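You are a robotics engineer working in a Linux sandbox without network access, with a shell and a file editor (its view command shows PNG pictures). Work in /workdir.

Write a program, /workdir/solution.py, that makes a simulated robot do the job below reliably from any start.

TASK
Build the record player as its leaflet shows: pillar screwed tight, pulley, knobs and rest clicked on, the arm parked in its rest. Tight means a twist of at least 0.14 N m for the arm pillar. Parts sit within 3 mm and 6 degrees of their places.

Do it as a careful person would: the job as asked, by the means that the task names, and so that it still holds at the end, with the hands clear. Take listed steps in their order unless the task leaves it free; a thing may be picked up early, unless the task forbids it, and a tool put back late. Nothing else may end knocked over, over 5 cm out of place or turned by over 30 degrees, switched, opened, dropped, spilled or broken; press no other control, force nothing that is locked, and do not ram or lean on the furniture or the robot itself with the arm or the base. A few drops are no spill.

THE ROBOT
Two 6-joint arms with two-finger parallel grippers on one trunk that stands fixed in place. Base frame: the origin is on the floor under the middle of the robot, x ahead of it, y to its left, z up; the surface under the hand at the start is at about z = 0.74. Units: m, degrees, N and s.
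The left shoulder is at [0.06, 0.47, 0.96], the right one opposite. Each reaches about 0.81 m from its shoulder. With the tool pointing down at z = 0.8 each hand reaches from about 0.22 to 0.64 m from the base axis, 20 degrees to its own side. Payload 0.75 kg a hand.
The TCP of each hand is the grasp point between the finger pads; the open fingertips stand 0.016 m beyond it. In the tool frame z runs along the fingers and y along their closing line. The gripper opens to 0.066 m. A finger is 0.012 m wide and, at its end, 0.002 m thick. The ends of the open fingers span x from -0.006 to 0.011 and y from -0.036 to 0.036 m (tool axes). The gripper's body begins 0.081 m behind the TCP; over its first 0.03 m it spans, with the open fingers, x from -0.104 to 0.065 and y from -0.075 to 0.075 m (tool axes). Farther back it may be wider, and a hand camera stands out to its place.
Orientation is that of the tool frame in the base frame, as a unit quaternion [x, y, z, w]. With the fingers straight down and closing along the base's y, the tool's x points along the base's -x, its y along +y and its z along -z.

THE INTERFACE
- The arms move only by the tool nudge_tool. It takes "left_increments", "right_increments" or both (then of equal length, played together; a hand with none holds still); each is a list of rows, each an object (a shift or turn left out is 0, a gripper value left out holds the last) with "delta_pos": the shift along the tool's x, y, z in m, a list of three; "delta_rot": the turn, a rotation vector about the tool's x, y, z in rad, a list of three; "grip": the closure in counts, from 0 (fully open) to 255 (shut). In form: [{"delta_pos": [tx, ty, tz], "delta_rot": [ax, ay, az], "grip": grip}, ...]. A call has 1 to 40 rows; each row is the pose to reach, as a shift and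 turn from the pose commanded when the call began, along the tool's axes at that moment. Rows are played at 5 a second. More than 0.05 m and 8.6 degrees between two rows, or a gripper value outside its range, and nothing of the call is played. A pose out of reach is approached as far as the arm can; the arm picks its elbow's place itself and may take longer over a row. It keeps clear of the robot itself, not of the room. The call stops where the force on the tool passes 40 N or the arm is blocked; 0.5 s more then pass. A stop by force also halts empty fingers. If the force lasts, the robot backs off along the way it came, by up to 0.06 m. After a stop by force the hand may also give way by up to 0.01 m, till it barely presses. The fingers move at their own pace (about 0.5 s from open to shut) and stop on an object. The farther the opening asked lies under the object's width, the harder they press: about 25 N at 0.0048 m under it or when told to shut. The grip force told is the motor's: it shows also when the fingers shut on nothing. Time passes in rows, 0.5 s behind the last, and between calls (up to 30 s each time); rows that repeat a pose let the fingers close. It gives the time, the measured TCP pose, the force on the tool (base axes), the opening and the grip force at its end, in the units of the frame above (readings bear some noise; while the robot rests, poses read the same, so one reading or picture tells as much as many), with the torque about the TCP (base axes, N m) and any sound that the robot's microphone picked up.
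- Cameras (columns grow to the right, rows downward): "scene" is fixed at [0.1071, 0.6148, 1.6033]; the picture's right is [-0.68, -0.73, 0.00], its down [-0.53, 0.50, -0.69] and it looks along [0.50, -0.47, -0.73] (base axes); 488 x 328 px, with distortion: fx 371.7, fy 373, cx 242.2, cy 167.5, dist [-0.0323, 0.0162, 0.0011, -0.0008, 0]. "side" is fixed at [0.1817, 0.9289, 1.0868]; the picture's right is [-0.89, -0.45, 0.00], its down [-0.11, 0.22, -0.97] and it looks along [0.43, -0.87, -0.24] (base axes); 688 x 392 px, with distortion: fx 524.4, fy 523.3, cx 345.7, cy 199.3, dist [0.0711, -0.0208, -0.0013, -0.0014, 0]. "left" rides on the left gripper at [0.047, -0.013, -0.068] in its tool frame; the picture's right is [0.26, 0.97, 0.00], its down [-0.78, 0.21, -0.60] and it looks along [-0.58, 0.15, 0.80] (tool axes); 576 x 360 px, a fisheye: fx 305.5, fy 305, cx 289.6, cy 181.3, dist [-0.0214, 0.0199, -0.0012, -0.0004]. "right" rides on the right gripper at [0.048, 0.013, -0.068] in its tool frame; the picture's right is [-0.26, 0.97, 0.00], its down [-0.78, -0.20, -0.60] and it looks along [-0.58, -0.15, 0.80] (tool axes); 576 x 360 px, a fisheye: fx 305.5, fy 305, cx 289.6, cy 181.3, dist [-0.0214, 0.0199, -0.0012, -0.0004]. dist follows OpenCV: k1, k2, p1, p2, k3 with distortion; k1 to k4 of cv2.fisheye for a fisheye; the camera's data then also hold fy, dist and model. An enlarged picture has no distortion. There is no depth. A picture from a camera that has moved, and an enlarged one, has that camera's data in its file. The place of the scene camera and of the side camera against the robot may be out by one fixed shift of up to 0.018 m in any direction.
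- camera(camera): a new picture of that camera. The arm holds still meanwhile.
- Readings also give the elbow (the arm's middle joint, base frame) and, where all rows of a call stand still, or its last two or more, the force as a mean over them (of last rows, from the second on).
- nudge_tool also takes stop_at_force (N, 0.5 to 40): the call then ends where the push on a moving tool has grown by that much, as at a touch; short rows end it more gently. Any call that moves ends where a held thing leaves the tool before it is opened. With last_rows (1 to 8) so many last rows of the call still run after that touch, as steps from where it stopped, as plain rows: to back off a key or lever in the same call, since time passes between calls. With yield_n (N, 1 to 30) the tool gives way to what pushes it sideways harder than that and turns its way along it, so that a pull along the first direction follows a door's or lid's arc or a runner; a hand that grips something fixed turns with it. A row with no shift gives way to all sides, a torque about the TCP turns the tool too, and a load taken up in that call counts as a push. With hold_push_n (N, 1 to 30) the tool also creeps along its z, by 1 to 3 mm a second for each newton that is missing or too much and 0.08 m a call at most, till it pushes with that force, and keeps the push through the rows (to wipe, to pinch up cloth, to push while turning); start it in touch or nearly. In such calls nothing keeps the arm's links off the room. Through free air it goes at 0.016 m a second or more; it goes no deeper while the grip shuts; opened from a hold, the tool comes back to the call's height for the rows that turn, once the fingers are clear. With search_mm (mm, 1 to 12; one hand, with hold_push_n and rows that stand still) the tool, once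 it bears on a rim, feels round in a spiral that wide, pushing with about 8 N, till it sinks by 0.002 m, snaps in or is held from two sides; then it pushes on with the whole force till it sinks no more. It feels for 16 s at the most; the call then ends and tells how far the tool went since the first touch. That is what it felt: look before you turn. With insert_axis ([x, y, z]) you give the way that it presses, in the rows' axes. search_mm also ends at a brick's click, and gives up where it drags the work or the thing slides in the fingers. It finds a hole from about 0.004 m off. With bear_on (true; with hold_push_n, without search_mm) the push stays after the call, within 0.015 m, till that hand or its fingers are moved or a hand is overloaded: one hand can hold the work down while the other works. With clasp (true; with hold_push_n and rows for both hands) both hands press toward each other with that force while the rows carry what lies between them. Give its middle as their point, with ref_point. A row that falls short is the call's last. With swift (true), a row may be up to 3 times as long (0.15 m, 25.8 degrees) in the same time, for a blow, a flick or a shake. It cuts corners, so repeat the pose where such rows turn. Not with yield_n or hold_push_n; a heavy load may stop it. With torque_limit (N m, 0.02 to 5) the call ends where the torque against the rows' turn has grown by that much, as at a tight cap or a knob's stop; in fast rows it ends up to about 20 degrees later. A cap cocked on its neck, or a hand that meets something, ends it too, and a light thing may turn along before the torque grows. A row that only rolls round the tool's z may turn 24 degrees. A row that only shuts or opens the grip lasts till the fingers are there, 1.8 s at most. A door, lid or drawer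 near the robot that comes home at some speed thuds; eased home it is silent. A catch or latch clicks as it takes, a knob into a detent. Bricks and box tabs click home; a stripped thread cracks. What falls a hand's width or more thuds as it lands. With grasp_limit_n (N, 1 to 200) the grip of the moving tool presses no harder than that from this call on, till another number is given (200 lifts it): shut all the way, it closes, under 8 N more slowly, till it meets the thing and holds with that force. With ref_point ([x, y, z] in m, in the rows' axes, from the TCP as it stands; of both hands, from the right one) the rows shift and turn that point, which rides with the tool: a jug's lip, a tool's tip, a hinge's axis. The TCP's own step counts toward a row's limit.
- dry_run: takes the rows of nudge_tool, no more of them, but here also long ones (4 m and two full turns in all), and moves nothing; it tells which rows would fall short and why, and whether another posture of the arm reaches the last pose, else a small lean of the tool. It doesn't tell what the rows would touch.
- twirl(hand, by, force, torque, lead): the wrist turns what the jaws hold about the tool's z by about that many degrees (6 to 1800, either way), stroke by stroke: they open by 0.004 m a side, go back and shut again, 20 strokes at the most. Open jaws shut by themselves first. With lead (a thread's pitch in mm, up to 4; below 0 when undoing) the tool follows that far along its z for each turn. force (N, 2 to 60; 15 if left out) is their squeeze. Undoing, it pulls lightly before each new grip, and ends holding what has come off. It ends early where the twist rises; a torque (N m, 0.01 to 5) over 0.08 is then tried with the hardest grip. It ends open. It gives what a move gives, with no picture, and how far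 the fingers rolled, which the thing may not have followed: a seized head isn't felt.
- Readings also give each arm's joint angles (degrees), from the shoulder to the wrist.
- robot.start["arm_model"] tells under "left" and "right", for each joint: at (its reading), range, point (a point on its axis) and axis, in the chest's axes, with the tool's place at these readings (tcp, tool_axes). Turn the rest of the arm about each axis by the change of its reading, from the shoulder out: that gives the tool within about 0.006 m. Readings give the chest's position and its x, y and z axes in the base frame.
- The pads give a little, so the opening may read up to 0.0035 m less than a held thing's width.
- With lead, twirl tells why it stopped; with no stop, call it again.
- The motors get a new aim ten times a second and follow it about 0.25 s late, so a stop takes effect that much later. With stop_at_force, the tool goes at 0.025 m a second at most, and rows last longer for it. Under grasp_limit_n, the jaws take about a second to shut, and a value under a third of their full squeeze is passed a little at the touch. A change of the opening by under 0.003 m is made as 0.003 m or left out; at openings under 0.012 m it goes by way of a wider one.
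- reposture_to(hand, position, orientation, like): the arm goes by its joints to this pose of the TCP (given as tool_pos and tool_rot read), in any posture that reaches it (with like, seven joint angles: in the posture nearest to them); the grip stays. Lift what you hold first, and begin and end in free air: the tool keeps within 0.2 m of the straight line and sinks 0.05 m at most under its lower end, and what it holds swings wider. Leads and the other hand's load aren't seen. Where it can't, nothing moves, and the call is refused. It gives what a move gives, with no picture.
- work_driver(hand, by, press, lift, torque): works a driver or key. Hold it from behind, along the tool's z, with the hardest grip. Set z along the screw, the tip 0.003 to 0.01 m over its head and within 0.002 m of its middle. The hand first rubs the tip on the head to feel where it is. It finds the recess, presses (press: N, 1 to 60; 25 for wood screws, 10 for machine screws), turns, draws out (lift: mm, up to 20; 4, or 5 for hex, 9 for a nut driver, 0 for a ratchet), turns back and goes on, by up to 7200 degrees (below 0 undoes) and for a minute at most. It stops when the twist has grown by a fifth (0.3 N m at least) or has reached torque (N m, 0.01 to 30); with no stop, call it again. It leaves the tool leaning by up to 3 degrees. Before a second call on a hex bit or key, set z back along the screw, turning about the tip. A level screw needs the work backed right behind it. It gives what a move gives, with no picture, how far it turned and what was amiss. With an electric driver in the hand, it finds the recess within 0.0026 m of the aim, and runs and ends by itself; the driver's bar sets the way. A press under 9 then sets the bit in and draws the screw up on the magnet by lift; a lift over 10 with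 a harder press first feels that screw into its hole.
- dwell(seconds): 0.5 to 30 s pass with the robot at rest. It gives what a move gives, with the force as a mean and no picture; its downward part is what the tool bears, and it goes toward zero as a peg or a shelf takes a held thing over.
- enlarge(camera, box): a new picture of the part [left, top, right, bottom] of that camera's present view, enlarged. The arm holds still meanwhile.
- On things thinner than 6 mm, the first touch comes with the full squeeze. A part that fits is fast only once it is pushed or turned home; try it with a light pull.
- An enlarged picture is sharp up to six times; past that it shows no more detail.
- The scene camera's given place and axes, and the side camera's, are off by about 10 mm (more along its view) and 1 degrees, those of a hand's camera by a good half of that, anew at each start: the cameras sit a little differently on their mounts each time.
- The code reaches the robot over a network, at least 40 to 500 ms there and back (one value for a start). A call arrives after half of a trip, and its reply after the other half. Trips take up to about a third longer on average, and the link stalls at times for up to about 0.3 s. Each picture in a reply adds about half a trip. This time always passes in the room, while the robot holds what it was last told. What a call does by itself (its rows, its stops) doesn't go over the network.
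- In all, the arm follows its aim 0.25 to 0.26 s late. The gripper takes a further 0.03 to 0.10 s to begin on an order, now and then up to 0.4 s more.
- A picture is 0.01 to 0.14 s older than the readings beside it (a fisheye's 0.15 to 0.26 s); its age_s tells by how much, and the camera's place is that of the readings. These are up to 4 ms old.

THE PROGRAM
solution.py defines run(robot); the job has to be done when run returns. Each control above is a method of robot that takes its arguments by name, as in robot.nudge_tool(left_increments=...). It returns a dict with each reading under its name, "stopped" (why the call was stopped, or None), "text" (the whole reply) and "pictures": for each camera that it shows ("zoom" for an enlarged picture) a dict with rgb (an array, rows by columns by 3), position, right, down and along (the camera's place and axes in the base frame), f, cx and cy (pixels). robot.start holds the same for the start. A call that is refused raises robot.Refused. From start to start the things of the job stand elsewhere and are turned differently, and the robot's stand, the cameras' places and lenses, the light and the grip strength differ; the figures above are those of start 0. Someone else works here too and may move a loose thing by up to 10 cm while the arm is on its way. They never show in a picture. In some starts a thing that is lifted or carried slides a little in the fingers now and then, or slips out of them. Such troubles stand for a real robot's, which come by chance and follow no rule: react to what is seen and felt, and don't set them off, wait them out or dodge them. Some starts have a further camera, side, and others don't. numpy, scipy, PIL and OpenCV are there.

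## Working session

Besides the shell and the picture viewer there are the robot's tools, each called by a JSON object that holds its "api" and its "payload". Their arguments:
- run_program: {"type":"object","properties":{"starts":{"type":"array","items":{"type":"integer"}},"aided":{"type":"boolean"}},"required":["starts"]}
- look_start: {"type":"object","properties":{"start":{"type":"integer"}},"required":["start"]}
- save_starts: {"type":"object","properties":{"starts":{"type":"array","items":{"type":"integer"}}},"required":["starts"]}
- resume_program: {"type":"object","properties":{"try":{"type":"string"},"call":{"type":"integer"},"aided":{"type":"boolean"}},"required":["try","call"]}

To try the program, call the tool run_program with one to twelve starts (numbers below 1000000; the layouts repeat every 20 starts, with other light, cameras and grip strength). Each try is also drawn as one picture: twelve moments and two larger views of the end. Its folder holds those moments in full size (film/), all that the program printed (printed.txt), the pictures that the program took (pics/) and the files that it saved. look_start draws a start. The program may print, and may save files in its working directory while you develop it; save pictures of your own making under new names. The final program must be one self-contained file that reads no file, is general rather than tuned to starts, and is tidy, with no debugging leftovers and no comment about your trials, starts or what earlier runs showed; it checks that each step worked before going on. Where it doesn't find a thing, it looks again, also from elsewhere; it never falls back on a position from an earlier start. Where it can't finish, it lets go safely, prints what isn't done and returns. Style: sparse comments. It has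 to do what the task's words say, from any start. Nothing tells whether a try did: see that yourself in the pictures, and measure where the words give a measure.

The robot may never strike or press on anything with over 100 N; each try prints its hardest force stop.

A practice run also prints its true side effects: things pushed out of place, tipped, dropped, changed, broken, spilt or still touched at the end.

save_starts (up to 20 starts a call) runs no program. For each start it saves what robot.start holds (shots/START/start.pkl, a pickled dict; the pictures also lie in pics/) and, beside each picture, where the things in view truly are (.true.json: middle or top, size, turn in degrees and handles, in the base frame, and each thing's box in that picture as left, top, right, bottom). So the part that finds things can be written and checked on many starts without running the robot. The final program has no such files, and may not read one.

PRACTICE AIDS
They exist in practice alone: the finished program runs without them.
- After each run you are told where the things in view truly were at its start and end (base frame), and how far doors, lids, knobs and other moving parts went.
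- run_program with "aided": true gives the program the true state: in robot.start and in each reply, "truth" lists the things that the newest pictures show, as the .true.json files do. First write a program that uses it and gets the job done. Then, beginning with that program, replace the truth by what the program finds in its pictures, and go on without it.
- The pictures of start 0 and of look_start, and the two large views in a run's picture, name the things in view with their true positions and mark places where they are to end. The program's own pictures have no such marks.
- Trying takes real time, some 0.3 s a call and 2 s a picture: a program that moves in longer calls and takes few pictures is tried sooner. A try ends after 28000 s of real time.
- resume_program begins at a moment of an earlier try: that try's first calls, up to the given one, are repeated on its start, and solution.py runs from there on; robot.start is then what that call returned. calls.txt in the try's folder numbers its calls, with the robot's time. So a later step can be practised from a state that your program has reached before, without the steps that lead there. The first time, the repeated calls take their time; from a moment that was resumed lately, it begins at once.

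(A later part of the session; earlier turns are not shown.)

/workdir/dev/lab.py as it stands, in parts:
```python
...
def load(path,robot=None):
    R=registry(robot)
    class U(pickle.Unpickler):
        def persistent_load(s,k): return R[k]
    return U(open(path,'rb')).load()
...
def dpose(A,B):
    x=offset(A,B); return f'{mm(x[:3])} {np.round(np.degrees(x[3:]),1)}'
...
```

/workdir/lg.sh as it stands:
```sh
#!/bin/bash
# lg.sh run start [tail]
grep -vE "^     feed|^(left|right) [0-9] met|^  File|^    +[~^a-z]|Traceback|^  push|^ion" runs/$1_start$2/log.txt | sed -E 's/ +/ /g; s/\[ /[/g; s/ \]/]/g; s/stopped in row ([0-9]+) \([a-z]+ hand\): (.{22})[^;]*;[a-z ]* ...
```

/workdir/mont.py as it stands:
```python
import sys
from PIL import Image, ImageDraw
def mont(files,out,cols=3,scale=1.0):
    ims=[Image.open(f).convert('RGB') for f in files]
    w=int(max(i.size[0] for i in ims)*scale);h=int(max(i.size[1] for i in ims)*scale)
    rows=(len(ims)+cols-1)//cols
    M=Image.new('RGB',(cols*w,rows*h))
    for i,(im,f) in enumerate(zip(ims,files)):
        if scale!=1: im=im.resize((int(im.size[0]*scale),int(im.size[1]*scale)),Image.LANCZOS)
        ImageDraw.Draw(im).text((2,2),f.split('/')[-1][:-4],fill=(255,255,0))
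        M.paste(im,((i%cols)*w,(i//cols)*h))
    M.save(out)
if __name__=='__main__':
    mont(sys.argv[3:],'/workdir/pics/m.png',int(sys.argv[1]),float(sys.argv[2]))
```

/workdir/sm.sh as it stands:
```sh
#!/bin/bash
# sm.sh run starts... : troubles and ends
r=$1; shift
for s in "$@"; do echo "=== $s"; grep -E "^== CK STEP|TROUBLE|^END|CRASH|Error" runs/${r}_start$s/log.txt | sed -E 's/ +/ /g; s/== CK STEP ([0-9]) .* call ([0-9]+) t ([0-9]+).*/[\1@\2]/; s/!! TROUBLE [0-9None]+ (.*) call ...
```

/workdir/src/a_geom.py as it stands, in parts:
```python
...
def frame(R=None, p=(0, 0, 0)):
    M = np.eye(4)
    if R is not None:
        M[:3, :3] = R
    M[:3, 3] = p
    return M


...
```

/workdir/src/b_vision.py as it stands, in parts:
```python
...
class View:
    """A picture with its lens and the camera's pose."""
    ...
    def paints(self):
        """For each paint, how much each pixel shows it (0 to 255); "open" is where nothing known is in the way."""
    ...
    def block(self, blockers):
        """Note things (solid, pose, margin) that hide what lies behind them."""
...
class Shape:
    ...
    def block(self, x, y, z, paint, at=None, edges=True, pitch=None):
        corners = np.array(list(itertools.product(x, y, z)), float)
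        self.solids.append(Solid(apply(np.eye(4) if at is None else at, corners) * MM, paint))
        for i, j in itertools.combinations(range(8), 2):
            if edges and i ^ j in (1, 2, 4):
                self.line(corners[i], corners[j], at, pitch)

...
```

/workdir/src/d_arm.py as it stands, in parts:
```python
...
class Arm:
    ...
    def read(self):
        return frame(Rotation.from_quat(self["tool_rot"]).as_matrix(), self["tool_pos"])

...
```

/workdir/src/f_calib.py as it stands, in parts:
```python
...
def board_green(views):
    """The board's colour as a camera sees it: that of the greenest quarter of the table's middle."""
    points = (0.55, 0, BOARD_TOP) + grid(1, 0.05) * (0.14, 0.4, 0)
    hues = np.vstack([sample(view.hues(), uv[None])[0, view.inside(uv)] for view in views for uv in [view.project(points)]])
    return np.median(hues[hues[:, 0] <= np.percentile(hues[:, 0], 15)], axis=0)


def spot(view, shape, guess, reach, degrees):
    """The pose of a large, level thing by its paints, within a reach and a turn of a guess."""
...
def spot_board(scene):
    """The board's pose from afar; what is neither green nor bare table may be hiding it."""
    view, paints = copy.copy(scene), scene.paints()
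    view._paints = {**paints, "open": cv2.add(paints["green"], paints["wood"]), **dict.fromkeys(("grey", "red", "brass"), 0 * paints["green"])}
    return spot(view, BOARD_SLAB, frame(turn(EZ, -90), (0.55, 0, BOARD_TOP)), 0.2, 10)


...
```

{"api": "run_program", "payload": {"starts": [102,113,114,115,116,117,101,112], "aided": true}}

```text
start 102: the program ran to its end; ended at 1309 s after 781 calls; force stops 0; side effects: none; picture: runs/029_start102/film.png
truly, at the start (base frame, m): player plinth middle [0.571, -0.079, 0.779], turned -178.0 degrees; idler wheel middle [0.544, 0.146, 0.755], turned 113.0 degrees; turntable platter middle [0.631, 0.294, 0.77], turned -59.0 degrees; tone arm middle [0.68, -0.29, 0.759], turned 94.0 degrees; balance weight middle [0.615, -0.41, 0.762], turned -90.0 degrees; pickup head middle [0.557, -0.457, 0.759], turned -92.0 degrees; motor pulley middle [0.511, -0.199, 0.757], turned -170.0 degrees; arm pillar middle [0.38, -0.387, 0.752], turned 112.0 degrees; arm rest middle [0.436, -0.312, 0.757], turned -105.0 degrees; control knob middle [0.474, 0.264, 0.758], turned -73.0 degrees; control knob middle [0.395, 0.063, 0.751], turned -92.0 degrees; green work board middle [0.585, -0.06, 0.754], turned -90.0 degrees
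truly, at the end (base frame, m): player plinth middle [0.446, -0.058, 0.777], turned -164.0 degrees; idler wheel middle [0.526, -0.082, 0.801], turned 65.0 degrees; turntable platter middle [0.484, -0.051, 0.814], turned -103.0 degrees; tone arm middle [0.372, -0.095, 0.824], turned -164.0 degrees; balance weight middle [0.388, -0.153, 0.83], turned -164.0 degrees; pickup head middle [0.349, -0.017, 0.826], turned -164.0 degrees; motor pulley middle [0.519, -0.058, 0.802], turned -156.0 degrees; arm pillar middle [0.383, -0.133, 0.805], turned 6.0 degrees; arm rest middle [0.362, -0.059, 0.811], turned 17.0 degrees; control knob middle [0.395, 0.007, 0.798], turned -87.0 degrees; control knob middle [0.524, 0.045, 0.802], turned 60.0 degrees
The record player is built.

start 113: the program ran to its end; ended at 1476 s after 764 calls; force stops 0; side effects: none; picture: runs/029_start113/film.png
truly, at the start (base frame, m): player plinth middle [0.566, -0.003, 0.779], turned 176.0 degrees; idler wheel middle [0.46, 0.317, 0.755], turned 37.0 degrees; turntable platter middle [0.64, 0.25, 0.77], turned -90.0 degrees; tone arm middle [0.714, -0.265, 0.76], turned -114.0 degrees; balance weight middle [0.615, -0.36, 0.762], turned -90.0 degrees; pickup head middle [0.513, -0.245, 0.759], turned 71.0 degrees; motor pulley middle [0.547, 0.402, 0.757], turned -143.0 degrees; arm pillar middle [0.57, -0.249, 0.766], turned 31.0 degrees; arm rest middle [0.442, -0.251, 0.757], turned -134.0 degrees; control knob middle [0.424, 0.146, 0.758], turned -52.0 degrees; control knob middle [0.491, 0.431, 0.753], turned -162.0 degrees; green work board middle [0.585, -0.01, 0.754], turned -90.0 degrees
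truly, at the end (base frame, m): player plinth middle [0.371, 0.01, 0.775], turned 167.0 degrees; idler wheel middle [0.429, -0.052, 0.8], turned -33.0 degrees; turntable platter middle [0.407, -0.003, 0.813], turned -136.0 degrees; tone arm middle [0.288, 0.013, 0.82], turned 167.0 degrees; balance weight middle [0.274, -0.045, 0.825], turned 167.0 degrees; pickup head middle [0.306, 0.092, 0.823], turned 167.0 degrees; motor pulley middle [0.435, -0.026, 0.801], turned -173.0 degrees; arm pillar middle [0.28, -0.026, 0.801], turned -77.0 degrees; arm rest middle [0.297, 0.05, 0.808], turned -12.0 degrees; control knob middle [0.49, 0.061, 0.803], turned -57.0 degrees; control knob middle [0.358, 0.091, 0.796], turned 75.0 degrees
The record player is built.

start 114: the program ran to its end; ended at 1290 s after 784 calls; force stops 0; side effects: none; picture: runs/029_start114/film.png
truly, at the start (base frame, m): player plinth middle [0.535, -0.057, 0.779], turned -3.0 degrees; idler wheel middle [0.421, 0.153, 0.755], turned 122.0 degrees; turntable platter middle [0.602, 0.268, 0.77], turned -2.0 degrees; tone arm middle [0.675, -0.409, 0.756], turned 25.0 degrees; balance weight middle [0.58, -0.345, 0.762], turned -92.0 degrees; pickup head middle [0.513, -0.396, 0.759], turned -86.0 degrees; motor pulley middle [0.425, 0.373, 0.757], turned 12.0 degrees; arm pillar middle [0.701, -0.252, 0.766], turned -103.0 degrees; arm rest middle [0.687, -0.204, 0.757], turned -137.0 degrees; control knob middle [0.514, 0.406, 0.758], turned -1.0 degrees; control knob middle [0.439, 0.246, 0.758], turned -76.0 degrees
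truly, at the end (base frame, m): player plinth middle [0.372, -0.005, 0.775], turned -4.0 degrees; idler wheel middle [0.303, 0.047, 0.793], turned 103.0 degrees; turntable platter middle [0.331, 0.003, 0.809], turned -51.0 degrees; tone arm middle [0.451, 0.006, 0.829], turned -3.0 degrees; balance weight middle [0.454, 0.066, 0.834], turned -3.0 degrees; pickup head middle [0.445, -0.075, 0.831], turned -4.0 degrees; motor pulley middle [0.301, 0.021, 0.794], turned -40.0 degrees; arm pillar middle [0.454, 0.045, 0.809], turned -121.0 degrees; arm rest middle [0.449, -0.031, 0.816], turned 177.0 degrees; control knob middle [0.396, -0.082, 0.799], turned -66.0 degrees; control knob middle [0.262, -0.074, 0.792], turned 146.0 degrees
The record player is built.

start 115: the program ran to its end; ended at 1147 s after 711 calls; force stops 0; side effects: none; picture: runs/029_start115/film.png
truly, at the start (base frame, m): player plinth middle [0.621, 0.075, 0.779], turned -92.0 degrees; idler wheel middle [0.423, 0.23, 0.755], turned 54.0 degrees; turntable platter middle [0.614, 0.32, 0.77], turned -89.0 degrees; tone arm middle [0.582, -0.125, 0.76], turned -67.0 degrees; balance weight middle [0.604, -0.291, 0.762], turned -89.0 degrees; pickup head middle [0.413, -0.257, 0.759], turned 110.0 degrees; motor pulley middle [0.44, 0.439, 0.757], turned -61.0 degrees; arm pillar middle [0.555, -0.264, 0.766], turned 93.0 degrees; arm rest middle [0.629, -0.246, 0.757], turned 68.0 degrees; control knob middle [0.427, 0.281, 0.758], turned 169.0 degrees; control knob middle [0.602, 0.455, 0.758], turned -50.0 degrees; green work board middle [0.566, 0.058, 0.754], turned -89.0 degrees
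truly, at the end (base frame, m): player plinth middle [0.451, 0.022, 0.779], turned -113.0 degrees; idler wheel middle [0.522, 0.069, 0.8], turned 13.0 degrees; turntable platter middle [0.471, 0.056, 0.815], turned -128.0 degrees; tone arm middle [0.433, -0.057, 0.829], turned -114.0 degrees; balance weight middle [0.488, -0.081, 0.834], turned -114.0 degrees; pickup head middle [0.359, -0.025, 0.831], turned -113.0 degrees; motor pulley middle [0.498, 0.079, 0.802], turned -107.0 degrees; arm pillar middle [0.469, -0.073, 0.809], turned -45.0 degrees; arm rest middle [0.399, -0.043, 0.816], turned -113.0 degrees; control knob middle [0.423, 0.149, 0.802], turned 160.0 degrees; control knob middle [0.369, 0.025, 0.802], turned -105.0 degrees
The record player is built.

start 116: the program ran to its end; ended at 12 s after 5 calls; force stops 0; side effects: none; picture: runs/029_start116/film.png
truly, at the start (base frame, m): player plinth middle [0.489, 0.072, 0.779], turned -91.0 degrees; idler wheel middle [0.43, 0.446, 0.755], turned 119.0 degrees; turntable platter middle [0.579, 0.391, 0.77], turned 144.0 degrees; tone arm middle [0.475, -0.203, 0.766], turned 80.0 degrees; balance weight middle [0.55, -0.279, 0.762], turned -91.0 degrees; pickup head middle [0.469, -0.331, 0.759], turned 156.0 degrees; motor pulley middle [0.385, 0.267, 0.757], turned -129.0 degrees; arm pillar middle [0.605, -0.093, 0.766], turned 39.0 degrees; arm rest middle [0.555, -0.079, 0.757], turned -146.0 degrees; control knob middle [0.363, 0.164, 0.758], turned 48.0 degrees; control knob middle [0.366, 0.336, 0.758], turned 13.0 degrees; green work board middle [0.524, 0.071, 0.754], turned -91.0 degrees; record player kit leaflet middle [0.803, 0.37, 0.873], turned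 -90.0 degrees
truly, at the end (base frame, m): player plinth middle [0.489, 0.072, 0.779], turned -91.0 degrees; idler wheel middle [0.43, 0.446, 0.755], turned 119.0 degrees; turntable platter middle [0.579, 0.391, 0.77], turned 144.0 degrees; tone arm middle [0.475, -0.203, 0.766], turned 80.0 degrees; balance weight middle [0.55, -0.279, 0.762], turned -91.0 degrees; pickup head middle [0.469, -0.331, 0.759], turned 156.0 degrees; motor pulley middle [0.385, 0.267, 0.757], turned -129.0 degrees; arm pillar middle [0.605, -0.093, 0.766], turned 39.0 degrees; arm rest middle [0.555, -0.079, 0.757], turned -146.0 degrees; control knob middle [0.363, 0.164, 0.758], turned 48.0 degrees; control knob middle [0.366, 0.336, 0.758], turned 13.0 degrees; green work board middle [0.524, 0.071, 0.754], turned -91.0 degrees

start 117: the program ran to its end; ended at 1055 s after 531 calls; force stops 0; side effects: none; picture: runs/029_start117/film.png
truly, at the start (base frame, m): player plinth middle [0.672, -0.141, 0.777], turned 1.0 degrees; idler wheel middle [0.422, 0.239, 0.755], turned -137.0 degrees; turntable platter middle [0.619, 0.211, 0.77], turned -93.0 degrees; tone arm middle [0.423, -0.144, 0.758], turned -147.0 degrees; balance weight middle [0.562, -0.397, 0.762], turned -93.0 degrees; pickup head middle [0.411, -0.273, 0.759], turned 71.0 degrees; motor pulley middle [0.432, 0.148, 0.757], turned -6.0 degrees; arm pillar middle [0.509, 0.072, 0.766], turned 2.0 degrees; arm rest middle [0.42, -0.072, 0.757], turned -33.0 degrees; control knob middle [0.419, 0.375, 0.758], turned 121.0 degrees; control knob middle [0.482, 0.266, 0.758], turned 44.0 degrees; green work board middle [0.55, -0.046, 0.754], turned -93.0 degrees
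truly, at the end (base frame, m): player plinth middle [0.629, -0.142, 0.778], turned -10.0 degrees; idler wheel middle [0.568, -0.084, 0.8], turned -117.0 degrees; turntable platter middle [0.619, 0.211, 0.77], turned -93.0 degrees; tone arm middle [0.423, -0.144, 0.758], turned -147.0 degrees; balance weight middle [0.561, -0.397, 0.762], turned -93.0 degrees; pickup head middle [0.411, -0.273, 0.759], turned 71.0 degrees; motor pulley middle [0.563, -0.109, 0.802], turned -19.0 degrees; arm pillar middle [0.509, 0.072, 0.766], turned 2.0 degrees; arm rest middle [0.419, -0.072, 0.757], turned -85.0 degrees; control knob middle [0.645, -0.222, 0.8], turned 23.0 degrees; control knob middle [0.513, -0.198, 0.802], turned 3.0 degrees
Trying again: there is no way to take the platter
Trying again: there is no way to take the platter
Trying again: there is no way to take the platter
Trying again: there is no way to take the platter
Trying again: there is no way to take the platter
Trying again: there is no way to take the platter
Trying again: there is no way to take the platter
Trying again: there is no way to take the platter
Trying again: there is no way to take the platter
Not fitted: platter, pillar, arm rest, tone arm, balance weight, pickup head

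start 101: the program ran to its end; ended at 3978 s after 1579 calls; force stops 0; side effects: none; picture: runs/029_start101/film.png
truly, at the start (base frame, m): player plinth middle [0.499, -0.08, 0.779], turned 177.0 degrees; idler wheel middle [0.42, 0.317, 0.755], turned 38.0 degrees; turntable platter middle [0.588, 0.239, 0.77], turned 1.0 degrees; tone arm middle [0.711, -0.241, 0.758], turned 71.0 degrees; balance weight middle [0.604, -0.416, 0.762], turned -89.0 degrees; pickup head middle [0.431, -0.348, 0.759], turned -112.0 degrees; motor pulley middle [0.478, 0.316, 0.757], turned -178.0 degrees; arm pillar middle [0.547, -0.366, 0.766], turned 118.0 degrees; arm rest middle [0.658, -0.141, 0.757], turned -170.0 degrees; control knob middle [0.415, 0.202, 0.758], turned 45.0 degrees; control knob middle [0.585, 0.359, 0.758], turned 31.0 degrees; green work board middle [0.566, -0.067, 0.754], turned -89.0 degrees
truly, at the end (base frame, m): player plinth middle [0.456, -0.106, 0.778], turned 161.0 degrees; idler wheel middle [0.508, -0.173, 0.8], turned -55.0 degrees; turntable platter middle [0.492, -0.123, 0.814], turned 43.0 degrees; tone arm middle [0.518, 0.156, 0.758], turned -46.0 degrees; balance weight middle [0.603, -0.416, 0.762], turned -89.0 degrees; pickup head middle [0.43, -0.349, 0.759], turned -112.0 degrees; motor pulley middle [0.516, -0.149, 0.802], turned -115.0 degrees; arm pillar middle [0.362, -0.132, 0.805], turned 35.0 degrees; arm rest middle [0.386, -0.059, 0.813], turned -19.0 degrees; control knob middle [0.579, -0.068, 0.803], turned 25.0 degrees; control knob middle [0.451, -0.024, 0.8], turned 1.0 degrees
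Trying again: stopped in row 4 (left hand): the arm was blocked; the commanded pose is now the measured one
stopped in row 6 (left hand): the arm was blocked; the commanded pose is now the measured one
Trying again: stopped in row 5 (left hand): the held thing left the tool; the commanded pose is now the measured one
Trying again: the tone arm is no longer there
Trying again: the tone arm is no longer there
Trying again: the tone arm is no longer there
Trying again: the tone arm is no longer there
Trying again: the tone arm is no longer there
Trying again: the tone arm is no longer there
Trying again: the tone arm is no longer there
Trying again: stopped in row 6 (left hand): the held thing left the tool; the commanded pose is now the measured one
Not fitted: tone arm, balance weight, pickup head

start 112: the program ran to its end; ended at 1381 s after 863 calls; force stops 0; side effects: none; picture: runs/029_start112/film.png
truly, at the start (base frame, m): player plinth middle [0.672, -0.129, 0.777], turned -5.0 degrees; idler wheel middle [0.415, 0.375, 0.753], turned 46.0 degrees; turntable platter middle [0.624, 0.193, 0.77], turned -96.0 degrees; tone arm middle [0.603, -0.299, 0.76], turned 73.0 degrees; balance weight middle [0.539, -0.412, 0.762], turned -96.0 degrees; pickup head middle [0.413, -0.283, 0.759], turned 64.0 degrees; motor pulley middle [0.521, 0.335, 0.757], turned 74.0 degrees; arm pillar middle [0.637, -0.408, 0.766], turned -28.0 degrees; arm rest middle [0.581, -0.46, 0.757], turned -41.0 degrees; control knob middle [0.435, 0.173, 0.758], turned -101.0 degrees; control knob middle [0.443, 0.299, 0.758], turned 179.0 degrees; green work board middle [0.543, -0.061, 0.754], turned -96.0 degrees
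truly, at the end (base frame, m): player plinth middle [0.412, -0.118, 0.778], turned -3.0 degrees; idler wheel middle [0.344, -0.067, 0.797], turned 99.0 degrees; turntable platter middle [0.372, -0.111, 0.812], turned -128.0 degrees; tone arm middle [0.492, -0.107, 0.828], turned -4.0 degrees; balance weight middle [0.496, -0.046, 0.833], turned -4.0 degrees; pickup head middle [0.487, -0.188, 0.831], turned -1.0 degrees; motor pulley middle [0.342, -0.093, 0.799], turned 48.0 degrees; arm pillar middle [0.495, -0.068, 0.809], turned 53.0 degrees; arm rest middle [0.49, -0.145, 0.816], turned -2.0 degrees; control knob middle [0.303, -0.188, 0.797], turned -165.0 degrees; control knob middle [0.437, -0.196, 0.8], turned 129.0 degrees
Trying again: the plinth does not follow
Trying again: the pulley is no longer there
The record player is built.
```

```bash
cd /workdir && ./sm.sh 029 102 113 114 115 116 117 101 112; ./lg.sh 029 116 20; tail -20 runs/029_start116/log.txt
```

```text
=== 102
[0@167] [1@250] [2@295] [3@337] [4@387] [5@531] [6@621] [7@668] [8@721] [9@768] END [] t 1309.2 cpu 155.496701863 
=== 113
[0@167] [1@214] [2@270] [3@313] [4@361] [5@470] [6@561] [7@650] [8@702] [9@749] END [] t 1475.9 cpu 147.949085068 
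=== 114
[0@138] [1@186] [2@230] [3@273] [4@322] [5@475] [6@580] [7@668] [8@722] [9@770] END [] t 1290.2 cpu 145.706381816 
=== 115
[0@198] [1@246] [2@289] [3@335] [4@396] [5@481] [6@554] [7@602] [8@652] [9@698] END [] t 1147.4 cpu 152.935151917 
=== 116
CRASH overwrite_input=overwrite_input, IndexError: index -1 is out of bounds for axis 0 with size 0 
=== 117
[0@177] [1@258] [2@339] [3@413] !there is no way to take the platter @418 (plan); !there is no way to take the platter @424 (plan); !there is no way to take the platter @430 (plan); !there is no way to take the platter @436 (plan); !there is no way to take the platter @474 (plan); !there is no way to take the platter @480 (plan); !there is no way to take the platter @486 (plan); !there is no way to take the platter @524 (plan); !there is no way to take the platter @530 (plan); END ['platter', 'pillar', 'arm rest', 'tone arm', 'balance weight', 'pickup head'] t 1054.6 cpu 194.819046159 
=== 101
[0@196] [1@275] [2@353] [3@393] !stopped in row 4 (left hand): the arm was blocked; the commanded pose is now the measured one @415 (ensure); [4@491] [5@570] [6@691] !stopped in row 5 (left hand): the held thing left the tool; the commanded pose is now the measured one @741 (ensure); !the tone arm is no longer there @749 (locate); !the tone arm is no longer there @870 (locate); !the tone arm is no longer there @978 (locate); !the tone arm is no longer there @1114 (locate); !the tone arm is no longer there @1222 (locate); !the tone arm is no longer there @1330 (locate); !the tone arm is no longer there @1466 (locate); !stopped in row 6 (left hand): the held thing left the tool; the commanded pose is now the measured one @1576 (ensure); END ['tone arm', 'balance weight', 'pickup head'] t 3978.1 cpu 807.525402337 
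=== 112
!the plinth does not follow @122 (bring_near); !the pulley is no longer there @204 (locate); [0@255] [1@303] [2@382] [3@457] [4@504] [5@581] [6@703] [7@748] [8@802] [9@850] END [] t 1380.9 cpu 151.973709478 
CRASH overwrite_input=overwrite_input,
 ...<2 lines>...
IndexError: index -1 is out of bounds for axis 0 with size 0

     feed go [-0.9  0.1 -0.8] [ 0.2 -0.2 -0.2] [0. 0. 0. 0. 0. 0.]
     feed go [0.9 1.8 1.9] [-0.9 -0.   0.2] [0. 0. 0. 0. 0. 0.]
     feed go [6.6 2.3 5.8] [-0.4  1.3 -0. ] [ 0.172  0.089 -0.249 -0.48   0.145  0.183]
CRASH overwrite_input=overwrite_input,
                    method=method)
    r = func(a, **kwargs)
    result = _quantile(arr,
                       quantiles=q,
    ...<2 lines>...
                       out=out,
                       weights=wgt)
    slices_having_nans = np.isnan(arr[-1, ...])
                                  ~~~^^^^^^^^^
IndexError: index -1 is out of bounds for axis 0 with size 0
```

```bash
cd /workdir && cat src/f_calib.py && sed -n 1,100p src/b_vision.py && ls runs/029_start116 runs/029_start116/pics && cat runs/029_start116/calls.txt | cut -c1-200
```

```text
PLATE_RIM, PLATE_SLAB = rim(122, 92, 8), box_shape((-122, 122), (-92, 92), (-1.5, 0), "cream")
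PLATE_AND_PLATTER = Shape().add(PLATE_SLAB, np.eye(4)).add(platter_shape(), at(*np.multiply(BEARING, MM), 3 * MM))
BOARD_RIM, BOARD_SLAB = rim(430, 165, 8), box_shape((-430, 430), (-165, 165), (-1, 0), "green")


def board_green(views):
    """The board's colour as a camera sees it: that of the greenest quarter of the table's middle."""
    points = (0.55, 0, BOARD_TOP) + grid(1, 0.05) * (0.14, 0.4, 0)
    hues = np.vstack([sample(view.hues(), uv[None])[0, view.inside(uv)] for view in views for uv in [view.project(points)]])
    return np.median(hues[hues[:, 0] <= np.percentile(hues[:, 0], 15)], axis=0)


def spot(view, shape, guess, reach, degrees):
    """The pose of a large, level thing by its paints, within a reach and a turn of a guess."""
    for yaws, slide in ((np.arange(-degrees, degrees + 1, 5), reach), (np.arange(-4, 5), 0.04)):
        poses = np.array([guess @ frame(turn(EZ, yaw)) for yaw in yaws])
        scores, shifts = match(view, shape, poses, guess[:3, 3], slide)
        guess = shifted(poses[scores.argmax()], shifts[scores.argmax()])
    return guess


def spot_board(scene):
    """The board's pose from afar; what is neither green nor bare table may be hiding it."""
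    view, paints = copy.copy(scene), scene.paints()
    view._paints = {**paints, "open": cv2.add(paints["green"], paints["wood"]), **dict.fromkeys(("grey", "red", "brass"), 0 * paints["green"])}
    return spot(view, BOARD_SLAB, frame(turn(EZ, -90), (0.55, 0, BOARD_TOP)), 0.2, 10)


def fit_plinth(view, shape, guess, reach, degrees, face=PLATE_SLAB):
    """The plinth's pose in one picture of a hand, and the share of its edges met; face is what shows of it from afar."""
    guess, plate, fits = spot(view, face, guess, reach, degrees), view.only("cream"), []
    for farther in (0, -0.07, 0.07):
        pose = spot(view, face, shifted(guess, farther * (guess[:3, 3] - view.pose[:3, 3])), 0.04, 0)
        if face is PLATE_SLAB:
            pose = refine([plate], PLATE_RIM, pose, (45, 30, 20, 14, 9, 6), (0.02, 4))[0]
            pose = refine([view], PLATE_RIM, pose, (6, 5, 4), (0.004, 1.5), first=True)[0]
        else:
            pose = refine([view], shape, pose, (20, 14, 9, 7, 6), (0.01, 2))[0]
        for way in (pose, pose @ frame(turn(EZ, 180))) if degrees >= 90 else (pose,):
            fits.append(refine([view], shape, way, (5, 4, 3, 3, 2, 2, 1.5), (0.004, 1.5)))
    pose, met = max(fits, key=lambda fit: fit[1])
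    return pose, met * min(1, len(visible_edges(view, PLATE_RIM, pose)[0]) / 45) * (angle(pose[:3, 2], EZ) < 12)


def fit_fingers(arm, views):
    """The camera's seat on the hand, from where the open fingers show."""
    shape, own = finger_edges(FULL_OPENING), [copy.copy(view) for view in views]
    for view in own:
        view.pose, view.blockers = arm.mount, []
    shifts = grid(0.024, 0.0016, (EX, EY, EZ))
    pose = frame(None, shifts[sum(scan(view, shape, np.eye(4), shifts, 3) for view in own[:3]).argmax()])
    pose, met = refine(own, shape, pose, (6, 4, 3, 2, 2, 1.5), (0.01, 0.8))
    return offset(step(arm.mount, -arm.seat_error), inv(pose) @ arm.mount), met


def fit_board(views, guess, plinth):
    """The board's pose from the pictures of the hands."""
    level = ((0.03, 0.03, 1e-4), (0.01, 0.01, 2))
    for view in views:
        view.block([(solid, plinth, 3 * MM) for solid in PLINTH.solids[:2]])
    pose = refine([view.only("green") for view in views], BOARD_RIM, guess, (90, 60, 40, 25, 15, 9), level)[0]
    return refine(views, BOARD_RIM, pose, (6, 4, 3), level)[0]


def solve_offsets(sightings, plinth, seats):
    """Adjust the arms' joint offsets and camera seats, and the plinth's pose, until all sightings of it agree."""
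    def misfit(x):
        own, pose = dict(zip(seats, x[6:].reshape(-1, 12))), step(plinth, x[:6])
        errors = [np.r_[pose[2, 3] - PLATE, pose[:2, 2]] / (0.0008, 0.015, 0.015)]
        for arm, y in own.items():
            errors += [y[:6] / (0.5, 0.5, 0.5, 2.5, 2.5, 2.5), (y[6:] - seats[arm]) / np.repeat((0.5 * MM, 0.004), 3)]
        for arm, view, seen in sightings:
            camera = step(arm.correction(view.read, own[arm][:6]) @ view.told, own[arm][6:])
            e = offset(camera @ seen, pose) / np.repeat((0.3 * MM, 0.002), 3)
            errors.append(e / (1 + (e / 3) ** 2) ** 0.25)
        return np.concatenate(errors)

    x = least_squares(misfit, np.concatenate([np.zeros(6)] + [np.r_[arm.offsets, arm.seat_error] for arm in seats]), x_scale="jac", max_nfev=25).x
    for arm, y in zip(seats, x[6:].reshape(-1, 12)):
        arm.offsets, arm.seat_error = y[:6], y[6:]
    return step(plinth, x[:6])
# Colours as seen from the board's green: log red/green, log blue/green, and their scatter.
HUES = {"green": (0, 0, 0.07), "wood": (0.42, -0.12, 0.07), "cream": (0.33, -0.01, 0.04), "grey": (0.26, 0.14, 0.07),
        "brown": (0.47, 0.08, 0.05), "red": (1.15, 0, 0.22), "brass": (0.45, -0.85, 0.22)}


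class View:
    """A picture with its lens and the camera's pose."""

    def __init__(self, picture, pose=None):
        self.rgb = np.asarray(picture["rgb"])
        self.focal = np.array([picture["f"], picture.get("fy", picture["f"])], float)
        self.centre = np.array([picture["cx"], picture["cy"]], float)
        self.model = picture.get("model")
        self.dist = np.array(picture.get("dist", [0] * 5), float)
        u, _, v = np.linalg.svd(np.array([picture[k] for k in ("right", "down", "along")], float).T)
        self.told = frame(u @ v, picture["position"])
        self.pose = self.told if pose is None else pose
        self.blockers, self.green, self._paints = [], None, None

    def pixel(self, X):
        xy = X[..., :2]
        k = self.dist
        if self.model == "fisheye":
            r = norm(xy, axis=-1, keepdims=True) + 1e-12
            t = np.arctan2(r, X[..., 2:])
            xy = xy / r * t * np.polyval([k[3], k[2], k[1], k[0], 1], t * t)
        else:
            xy = xy / np.maximum(X[..., 2:], 1e-4)
            if self.model:
                r2 = np.minimum((xy * xy).sum(-1, keepdims=True), 2)
                xy = xy * (1 + r2 * (k[0] + r2 * k[1]))
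        return xy * self.focal + self.centre

    def project(self, points):
        return self.pixel((np.asarray(points) - self.pose[:3, 3]) @ self.pose[:3, :3])

    def ray(self, uv):
        """The line of sight through a pixel of a picture without distortion."""
        return self.pose[:3, :3] @ unit(np.r_[(uv - self.centre) / self.focal, 1])

    def inside(self, uv, margin=2):
        h, w = self.rgb.shape[:2]
        return (uv[..., 0] > margin) & (uv[..., 0] < w - 1 - margin) & (uv[..., 1] > margin) & (uv[..., 1] < h - 1 - margin)

    @functools.lru_cache(14)
    def tones(self, blur):
        r, g, b = cv2.split(np.log(cv2.GaussianBlur(self.rgb.astype(np.float32), (0, 0), 0.6) + 20))
        return cv2.GaussianBlur(np.dstack([0.5 * (r + g + b), 1.3 * (r - g), 1.3 * (b - g)]), (0, 0), np.sqrt(blur ** 2 - 0.36))

    @functools.lru_cache(3)
    def grain(self, blur):
        """The direction of the edges near each pixel, as a vector at twice their angle."""
        gy, gx = np.gradient(self.tones(1.0), axis=(0, 1))
        xx, yy, xy = (gx * gx).sum(2), (gy * gy).sum(2), (gx * gy).sum(2)
        field = np.dstack([xx - yy, 2 * xy]) / (xx + yy + 0.04 ** 2)[..., None]
        return cv2.GaussianBlur(field, (0, 0), blur) * np.hypot(1, blur / 1.6)

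    def hues(self):
        """For each pixel: the logs of red over green, of blue over green, and of green."""
        r, g, b = cv2.split(np.log(cv2.GaussianBlur(self.rgb.astype(np.float32), (0, 0), 1) + 4))
        return np.dstack([r - g, b - g, g])

    def paints(self):
        """For each paint, how much each pixel shows it (0 to 255); "open" is where nothing known is in the way."""
        if self._paints is None:
            hues = self.hues() - self.green.astype(np.float32)
            odds = {name: np.exp(-((hues[..., 0] - a) ** 2 + (hues[..., 1] - b) ** 2) / (2 * s * s)) / s for name, (a, b, s) in HUES.items()}
            total = sum(odds.values()) + 1e-3
            maps = {name: odd / total for name, odd in odds.items()}
            dark, glare = np.clip(-(hues[..., 2] + 0.15) / 0.4, 0, 1), np.clip((self.rgb[..., 0] - np.float32(205)) / 25, 0, 1)
            maps.update(cream=maps["cream"] + maps["grey"] * glare, black=maps["grey"] * dark, pale=maps["grey"] * (1 - dark), open=np.ones_like(dark))
            self._paints = {name: np.uint8(255 * m) for name, m in maps.items()}
            self.block(self.blockers)
        return self._paints

    def block(self, blockers):
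        """Note things (solid, pose, margin) that hide what lies behind them."""
        if blockers is not self.blockers:
            self.blockers = self.blockers + blockers
        if self._paints is not None:
            free = self._paints["open"].copy()
            for solid, pose, _ in blockers:
                corners = apply(inv(self.pose) @ pose, solid.corners)
                if solid.paint not in ("brown", "cream") and corners[:, 2].min() > -0.02:
                    outline = cv2.convexHull(self.pixel(np.vstack([corners, (corners + corners[::-1]) / 2])).clip(-9999, 9999).astype(np.int32))
                    cv2.fillConvexPoly(free, outline, 0)
                    cv2.polylines(free, [outline], True, 0, 3 if solid.paint else 13)
            self._paints = {name: m & free for name, m in self._paints.items()}

    def only(self, paint):
        """The same view with nothing but one paint in it."""
        view = copy.copy(self)
        view.rgb = np.dstack([20 + self.paints()[paint] // 6] * 3)
        return view


def sample(image, uv, border=cv2.BORDER_REPLICATE):
    flat = uv.reshape(len(uv), -1, 2).astype(np.float32)
    out = cv2.remap(image, flat[..., 0], flat[..., 1], cv2.INTER_LINEAR, borderMode=border)
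    return out.reshape(uv.shape[:-1] + image.shape[2:])
runs/029_start116:
calls.txt
film
film.png
log.txt
pics
printed.txt
solution.py
texts.txt

runs/029_start116/pics:
000_left.json
000_left.png
000_right.json
000_right.png
000_scene.json
000_scene.png
000_side.json
000_side.png
004_scene.json
004_scene.png
006_zoom.json
006_zoom.png
1 2.3 s nudge_tool
2 6.7 s nudge_tool
3 6.9 s camera
4 11.6 s nudge_tool
5 11.8 s enlarge
```

```bash
cd /workdir && python mont.py 2 1 runs/029_start116/pics/004_scene.png runs/029_start116/pics/006_zoom.png && cat > dev/q13.py <<'E'
exec(open('/workdir/dev/p1.py').read().split("if __name__")[0])
import json
from PIL import Image
def pic(f):
    d=json.load(open(f+'.json')); d['rgb']=np.array(Image.open(f+'.png').convert('RGB')); return d
p=pic('/workdir/runs/029_start116/pics/004_scene'); print({k:v for k,v in p.items() if k!='rgb'})
scene=View(p); scene.green=board_green([scene]); print(scene.green)
b=spot_board(scene); print(dpose(np.eye(4),b))
scene.block([(LEAFLET.solids[0], b, 0)])
pl=spot(scene, PLATE_SLAB, frame(None, (0.52, 0, PLATE)), 0.3, 90); print(dpose(np.eye(4),pl))
m=scene.paints(); cv2.imwrite('/workdir/pics/p.png',np.vstack([np.hstack([m['green'],m['wood']]),np.hstack([m['cream'],m['pale']])]))
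E
python dev/q13.py; cat runs/029_start116/texts.txt | tail -30 | cut -c1-300
```

```text
{'position': [0.1143, 0.8425, 1.4422], 'right': [-0.8459, -0.5334, 0.0], 'down': [-0.3422, 0.5427, -0.767], 'along': [0.4091, -0.6488, -0.6416], 'f': 430.1, 'cx': 242.2, 'cy': 167.5, 'fy': 431.6, 'dist': [-0.0323, 0.0162, 0.0011, -0.0008, 0], 'model': 'radial', 'age_s': 0.029}
[-0.343 -0.115  4.726]
[524.5  72.3 750. ] [  0.   0. -90.]
[ 856.8 -196.1  792. ] [0. 0. 0.]
right joints allow a turn about the tool's z of: [180.0, -160.0]
chest position: [-0.0002, -0.0, 0.9601]
chest axes: [[1.0, 0.0, 0.0], [0.0, 1.0, 0.0], [0.0, 0.0, 1.0]]
--- 3 camera {'camera': 'scene'}
taken
--- 4 nudge_tool {'right_increments': 17}
t: 11.6
left_tool_pos: [0.3297, 0.4201, 1.0005]
left_tool_rot: [0.172, 0.985, -0.002, 0.001]
left_force: [2.1, 0.2, 0.7]
left_mean force: [1.73, -0.52, 0.29]
left_torque: [0.01, 0.06, -0.03]
left_width: 0.066
left_gripper_force: 0.1
left_joint angles: [10.3, -14.8, 0.0, 117.3, 0.2, 77.3, -9.5]
left_elbow: [0.041, 0.473, 1.265]
right_tool_pos: [0.6532, -0.2448, 0.9211]
right_tool_rot: [-0.157, 0.931, 0.058, 0.326]
right_force: [-4.7, -1.6, 0.4]
right_mean force: [-3.56, -1.46, -0.08]
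right_torque: [0.0, 0.05, -0.02]
right_width: 0.066
right_gripper_force: 0.1
right_joint angles: [21.1, 35.9, 0.0, 71.7, -1.6, 33.8, 3.0]
right_elbow: [0.269, -0.389, 1.168]
right joints allow a turn about the tool's z of: [170.0, -180.0]
chest position: [-0.0002, -0.0, 0.9601]
chest axes: [[1.0, 0.0, 0.0], [0.0, 1.0, 0.0], [0.0, 0.0, 1.0]]
--- 5 enlarge {'camera': 'right', 'box': [118, 0, 458, 310]}
1.29 times; it has an f, cx and cy of its own
```

View /workdir/pics/m.png

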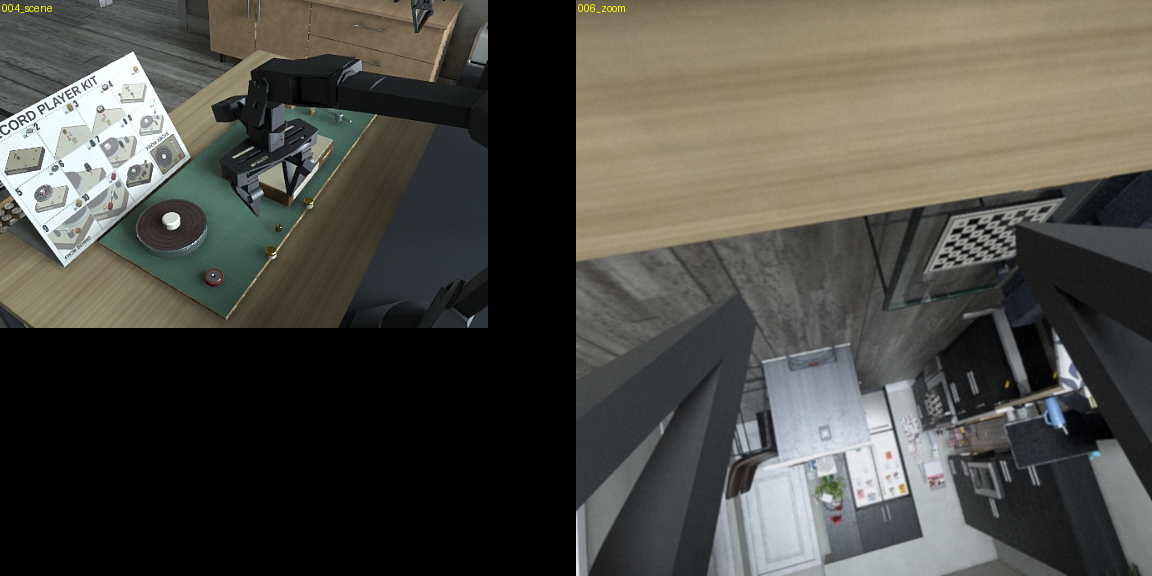

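```bash
cd /workdir && grep -E "PULL|drawn|moved|STEP|TROUBLE|^plan" runs/029_start117/log.txt | sed -E 's/ +/ /g' | cut -c1-200 | head -40; echo; grep -E "PULL|^drawn|moved|STEP|TROUBLE" runs/029_start112/log.txt | sed -E 's/ +/ /g' | cut -c1-200 | head -50
```

```text
PULL 0 gain 20.2 [-104.8 -75.8 0. ] right [-32.4 21.5] -15 deg [] 
drawn None asked [-48.6 49. 0. ] got [-49.8 51.6 0.6] skew 2 tilt 8 F [12.4 -0.3 -3.9] w 0.0057 82
moved [-30. 16.1 -0.1] [ -0. -0.1 -18.8]
== CK drawn call 87 t 234 cpu 77 mem 671
PULL 0 gain 18.4 [-104.8 -75.8 0. ] right [-11.9 -17.9] 5 deg [] 
drawn None asked [ -7.5 -28.5 0. ] got [ -6. -33. -0.2] skew 2 tilt 2 F [ 6.3 9.5 -1.7] w 0.0057 99
moved [ -7.2 -20.7 -0.1] [ 0. -0.2 7.9]
== CK drawn call 104 t 256 cpu 78 mem 671
plan pulley left stage [0.475 0. 0.75 ] z0 cost 0.1 0.1 2.0 w14/22 tilt 15 15
plan pulley right goal cost 0.1 0.3 0.0 w14/22 tilt 15 14
== CK STEP 0 pulley call 177 t 366 cpu 84 mem 671
plan idler wheel left stage [0.475 0. 0.75 ] z0 cost 0.3 0.3 2.6 w36/44 tilt 15 15
plan idler wheel right goal cost 0.6 0.5 0.0 w36/44 tilt 22 22
== CK STEP 1 idler wheel call 258 t 487 cpu 92 mem 671
plan knob left stage [0.475 0. 0.75 ] z0 cost 0.1 0.1 1.8 w22/30 tilt 15 15
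plan knob right goal cost 0.1 0.2 0.0 w22/30 tilt 15 14
== CK STEP 2 knob call 339 t 602 cpu 97 mem 671
plan knob left stage [0.475 0. 0.75 ] z0 cost 0.1 0.1 2.2 w22/30 tilt 15 15
plan knob right goal cost 0.2 0.6 0.0 w22/30 tilt 22 22
== CK STEP 3 knob call 413 t 713 cpu 102 mem 671
!! TROUBLE 4 there is no way to take the platter call 418 h_bench.py", line 152, in plan
!! TROUBLE 4 there is no way to take the platter call 424 h_bench.py", line 152, in plan
!! TROUBLE 4 there is no way to take the platter call 430 h_bench.py", line 152, in plan
!! TROUBLE 4 there is no way to take the platter call 436 h_bench.py", line 152, in plan
!! TROUBLE 4 there is no way to take the platter call 474 h_bench.py", line 152, in plan
!! TROUBLE 4 there is no way to take the platter call 480 h_bench.py", line 152, in plan
!! TROUBLE 4 there is no way to take the platter call 486 h_bench.py", line 152, in plan
!! TROUBLE 4 there is no way to take the platter call 524 h_bench.py", line 152, in plan
!! TROUBLE 4 there is no way to take the platter call 530 h_bench.py", line 152, in plan

PULL 0 gain 40.1 [-104.8 -75.8 0. ] right [-53.6 -12. ] -6 deg [] 
drawn None asked [-59.4 -0. -0. ] got [-58.9 -0.5 0.9] skew 6 tilt 1 F [18. 5.3 -5.7] w 0.0059 69
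moved [-43.4 -31.4 0.2] [ -0.1 -0.1 -14.2]
PULL 0 gain 15.5 [ 80.3 -22.1 0. ] right [-194.6 162.7] 16 deg [] climbs
drawn stopped in row 9 (right hand): the held thing left the tool; the commanded pose is now the measured one asked [-32.8 34.4 11.1] got [-36.4 50.6 21.8] skew 63 tilt 45 F [-1. -1.2 -0.4] w 0.0 86
moved [-14.6 4. 1.2] [ 0.2 -1.2 1.4]
PULL 0 gain 15.0 [ 80.3 -22.1 0. ] right [-195. 159.6] 18 deg [] climbs
drawn stopped in row 9 (right hand): the held thing left the tool; the commanded pose is now the measured one asked [-34.3 37.8 13.6] got [-39. 58.3 28.3] skew 26 tilt 46 F [-3.1 -1.7 -0.6] w 0.0 102
moved [-19.3 5.7 -0.3] [ 0. -0. 0.1]
PULL 0 gain 13.3 [ 80.3 -22.1 0. ] right [-182.2 76.3] -21 deg [] climbs
drawn stopped in row 5 (right hand): the held thing left the tool; the commanded pose is now the measured one asked [-47.4 16.9 13.7] got [-27.3 26.6 24.7] skew 4 tilt 38 F [ 0.6 0.1 -0.8] w 0.0 118
moved [-0.5 -0.9 -0. ] [ 0. -0. -0.5]
!! TROUBLE 0 the plinth does not follow call 122 l.py", line 161, in bring_near
PULL 0 gain 13.2 [ 80.3 -22.1 0. ] right [-181.5 76.5] -21 deg [] climbs
drawn None asked [-47.2 16.8 13.7] got [-29.9 -12.4 4.4] skew 4 tilt 39 F [23.9 2.9 -7. ] w 0.0055 136
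moved [-20.5 -14.7 -0. ] [ 0.1 -0. -9.1]
PULL 0 gain 11.1 [-71. 46.6 2. ] right [-202.7 147.8] 19 deg [] 
drawn None asked [-60.5 34.8 0. ] got [-57.1 27.9 0.7] skew 2 tilt 15 F [ 8. -5.5 -6.2] w 0.0059 156
moved [-70.3 18.5 -0.3] [-0. -0.1 12.7]
PULL 0 gain 9.7 [-39.8 5. 1. ] right [-104.3 -22.4] 9 deg [] 
drawn None asked [-68. -18.2 0. ] got [-89.7 -2.3 -1.2] skew 0 tilt 1 F [ 3.2 -1.3 -4.9] w 0.0168 177
moved [-85.5 -23.2 -2. ] [ 0.1 -1.2 4.4]
PULL 0 gain 2.2 [-39.8 5. 1. ] right [-14.1 -23. ] 4 deg [] 
drawn None asked [-14.9 -25.7 0. ] got [-18.5 -24.5 -1.4] skew 4 tilt 1 F [ 6.4 9.6 -4.1] w 0.0164 194
moved [-12.9 -23.1 0. ] [-0. -0.1 7. ]
!! TROUBLE 0 the pulley is no longer there call 204 _eyes.py", line 229, in locate
== CK STEP 0 pulley call 255 t 451 cpu 75 mem 560
== CK STEP 1 idler wheel call 303 t 514 cpu 80 mem 560
== CK STEP 2 knob call 382 t 633 cpu 87 mem 560
== CK STEP 3 knob call 457 t 744 cpu 95 mem 560
== CK STEP 4 platter call 504 t 814 cpu 101 mem 560
== CK STEP 5 pillar call 581 t 970 cpu 108 mem 560
== CK STEP 6 arm rest call 703 t 1152 cpu 120 mem 1141
== CK STEP 7 tone arm call 748 t 1209 cpu 132 mem 1141
== CK STEP 8 balance weight call 802 t 1289 cpu 136 mem 1141
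== CK STEP 9 pickup head call 850 t 1352 cpu 144 mem 1141
```

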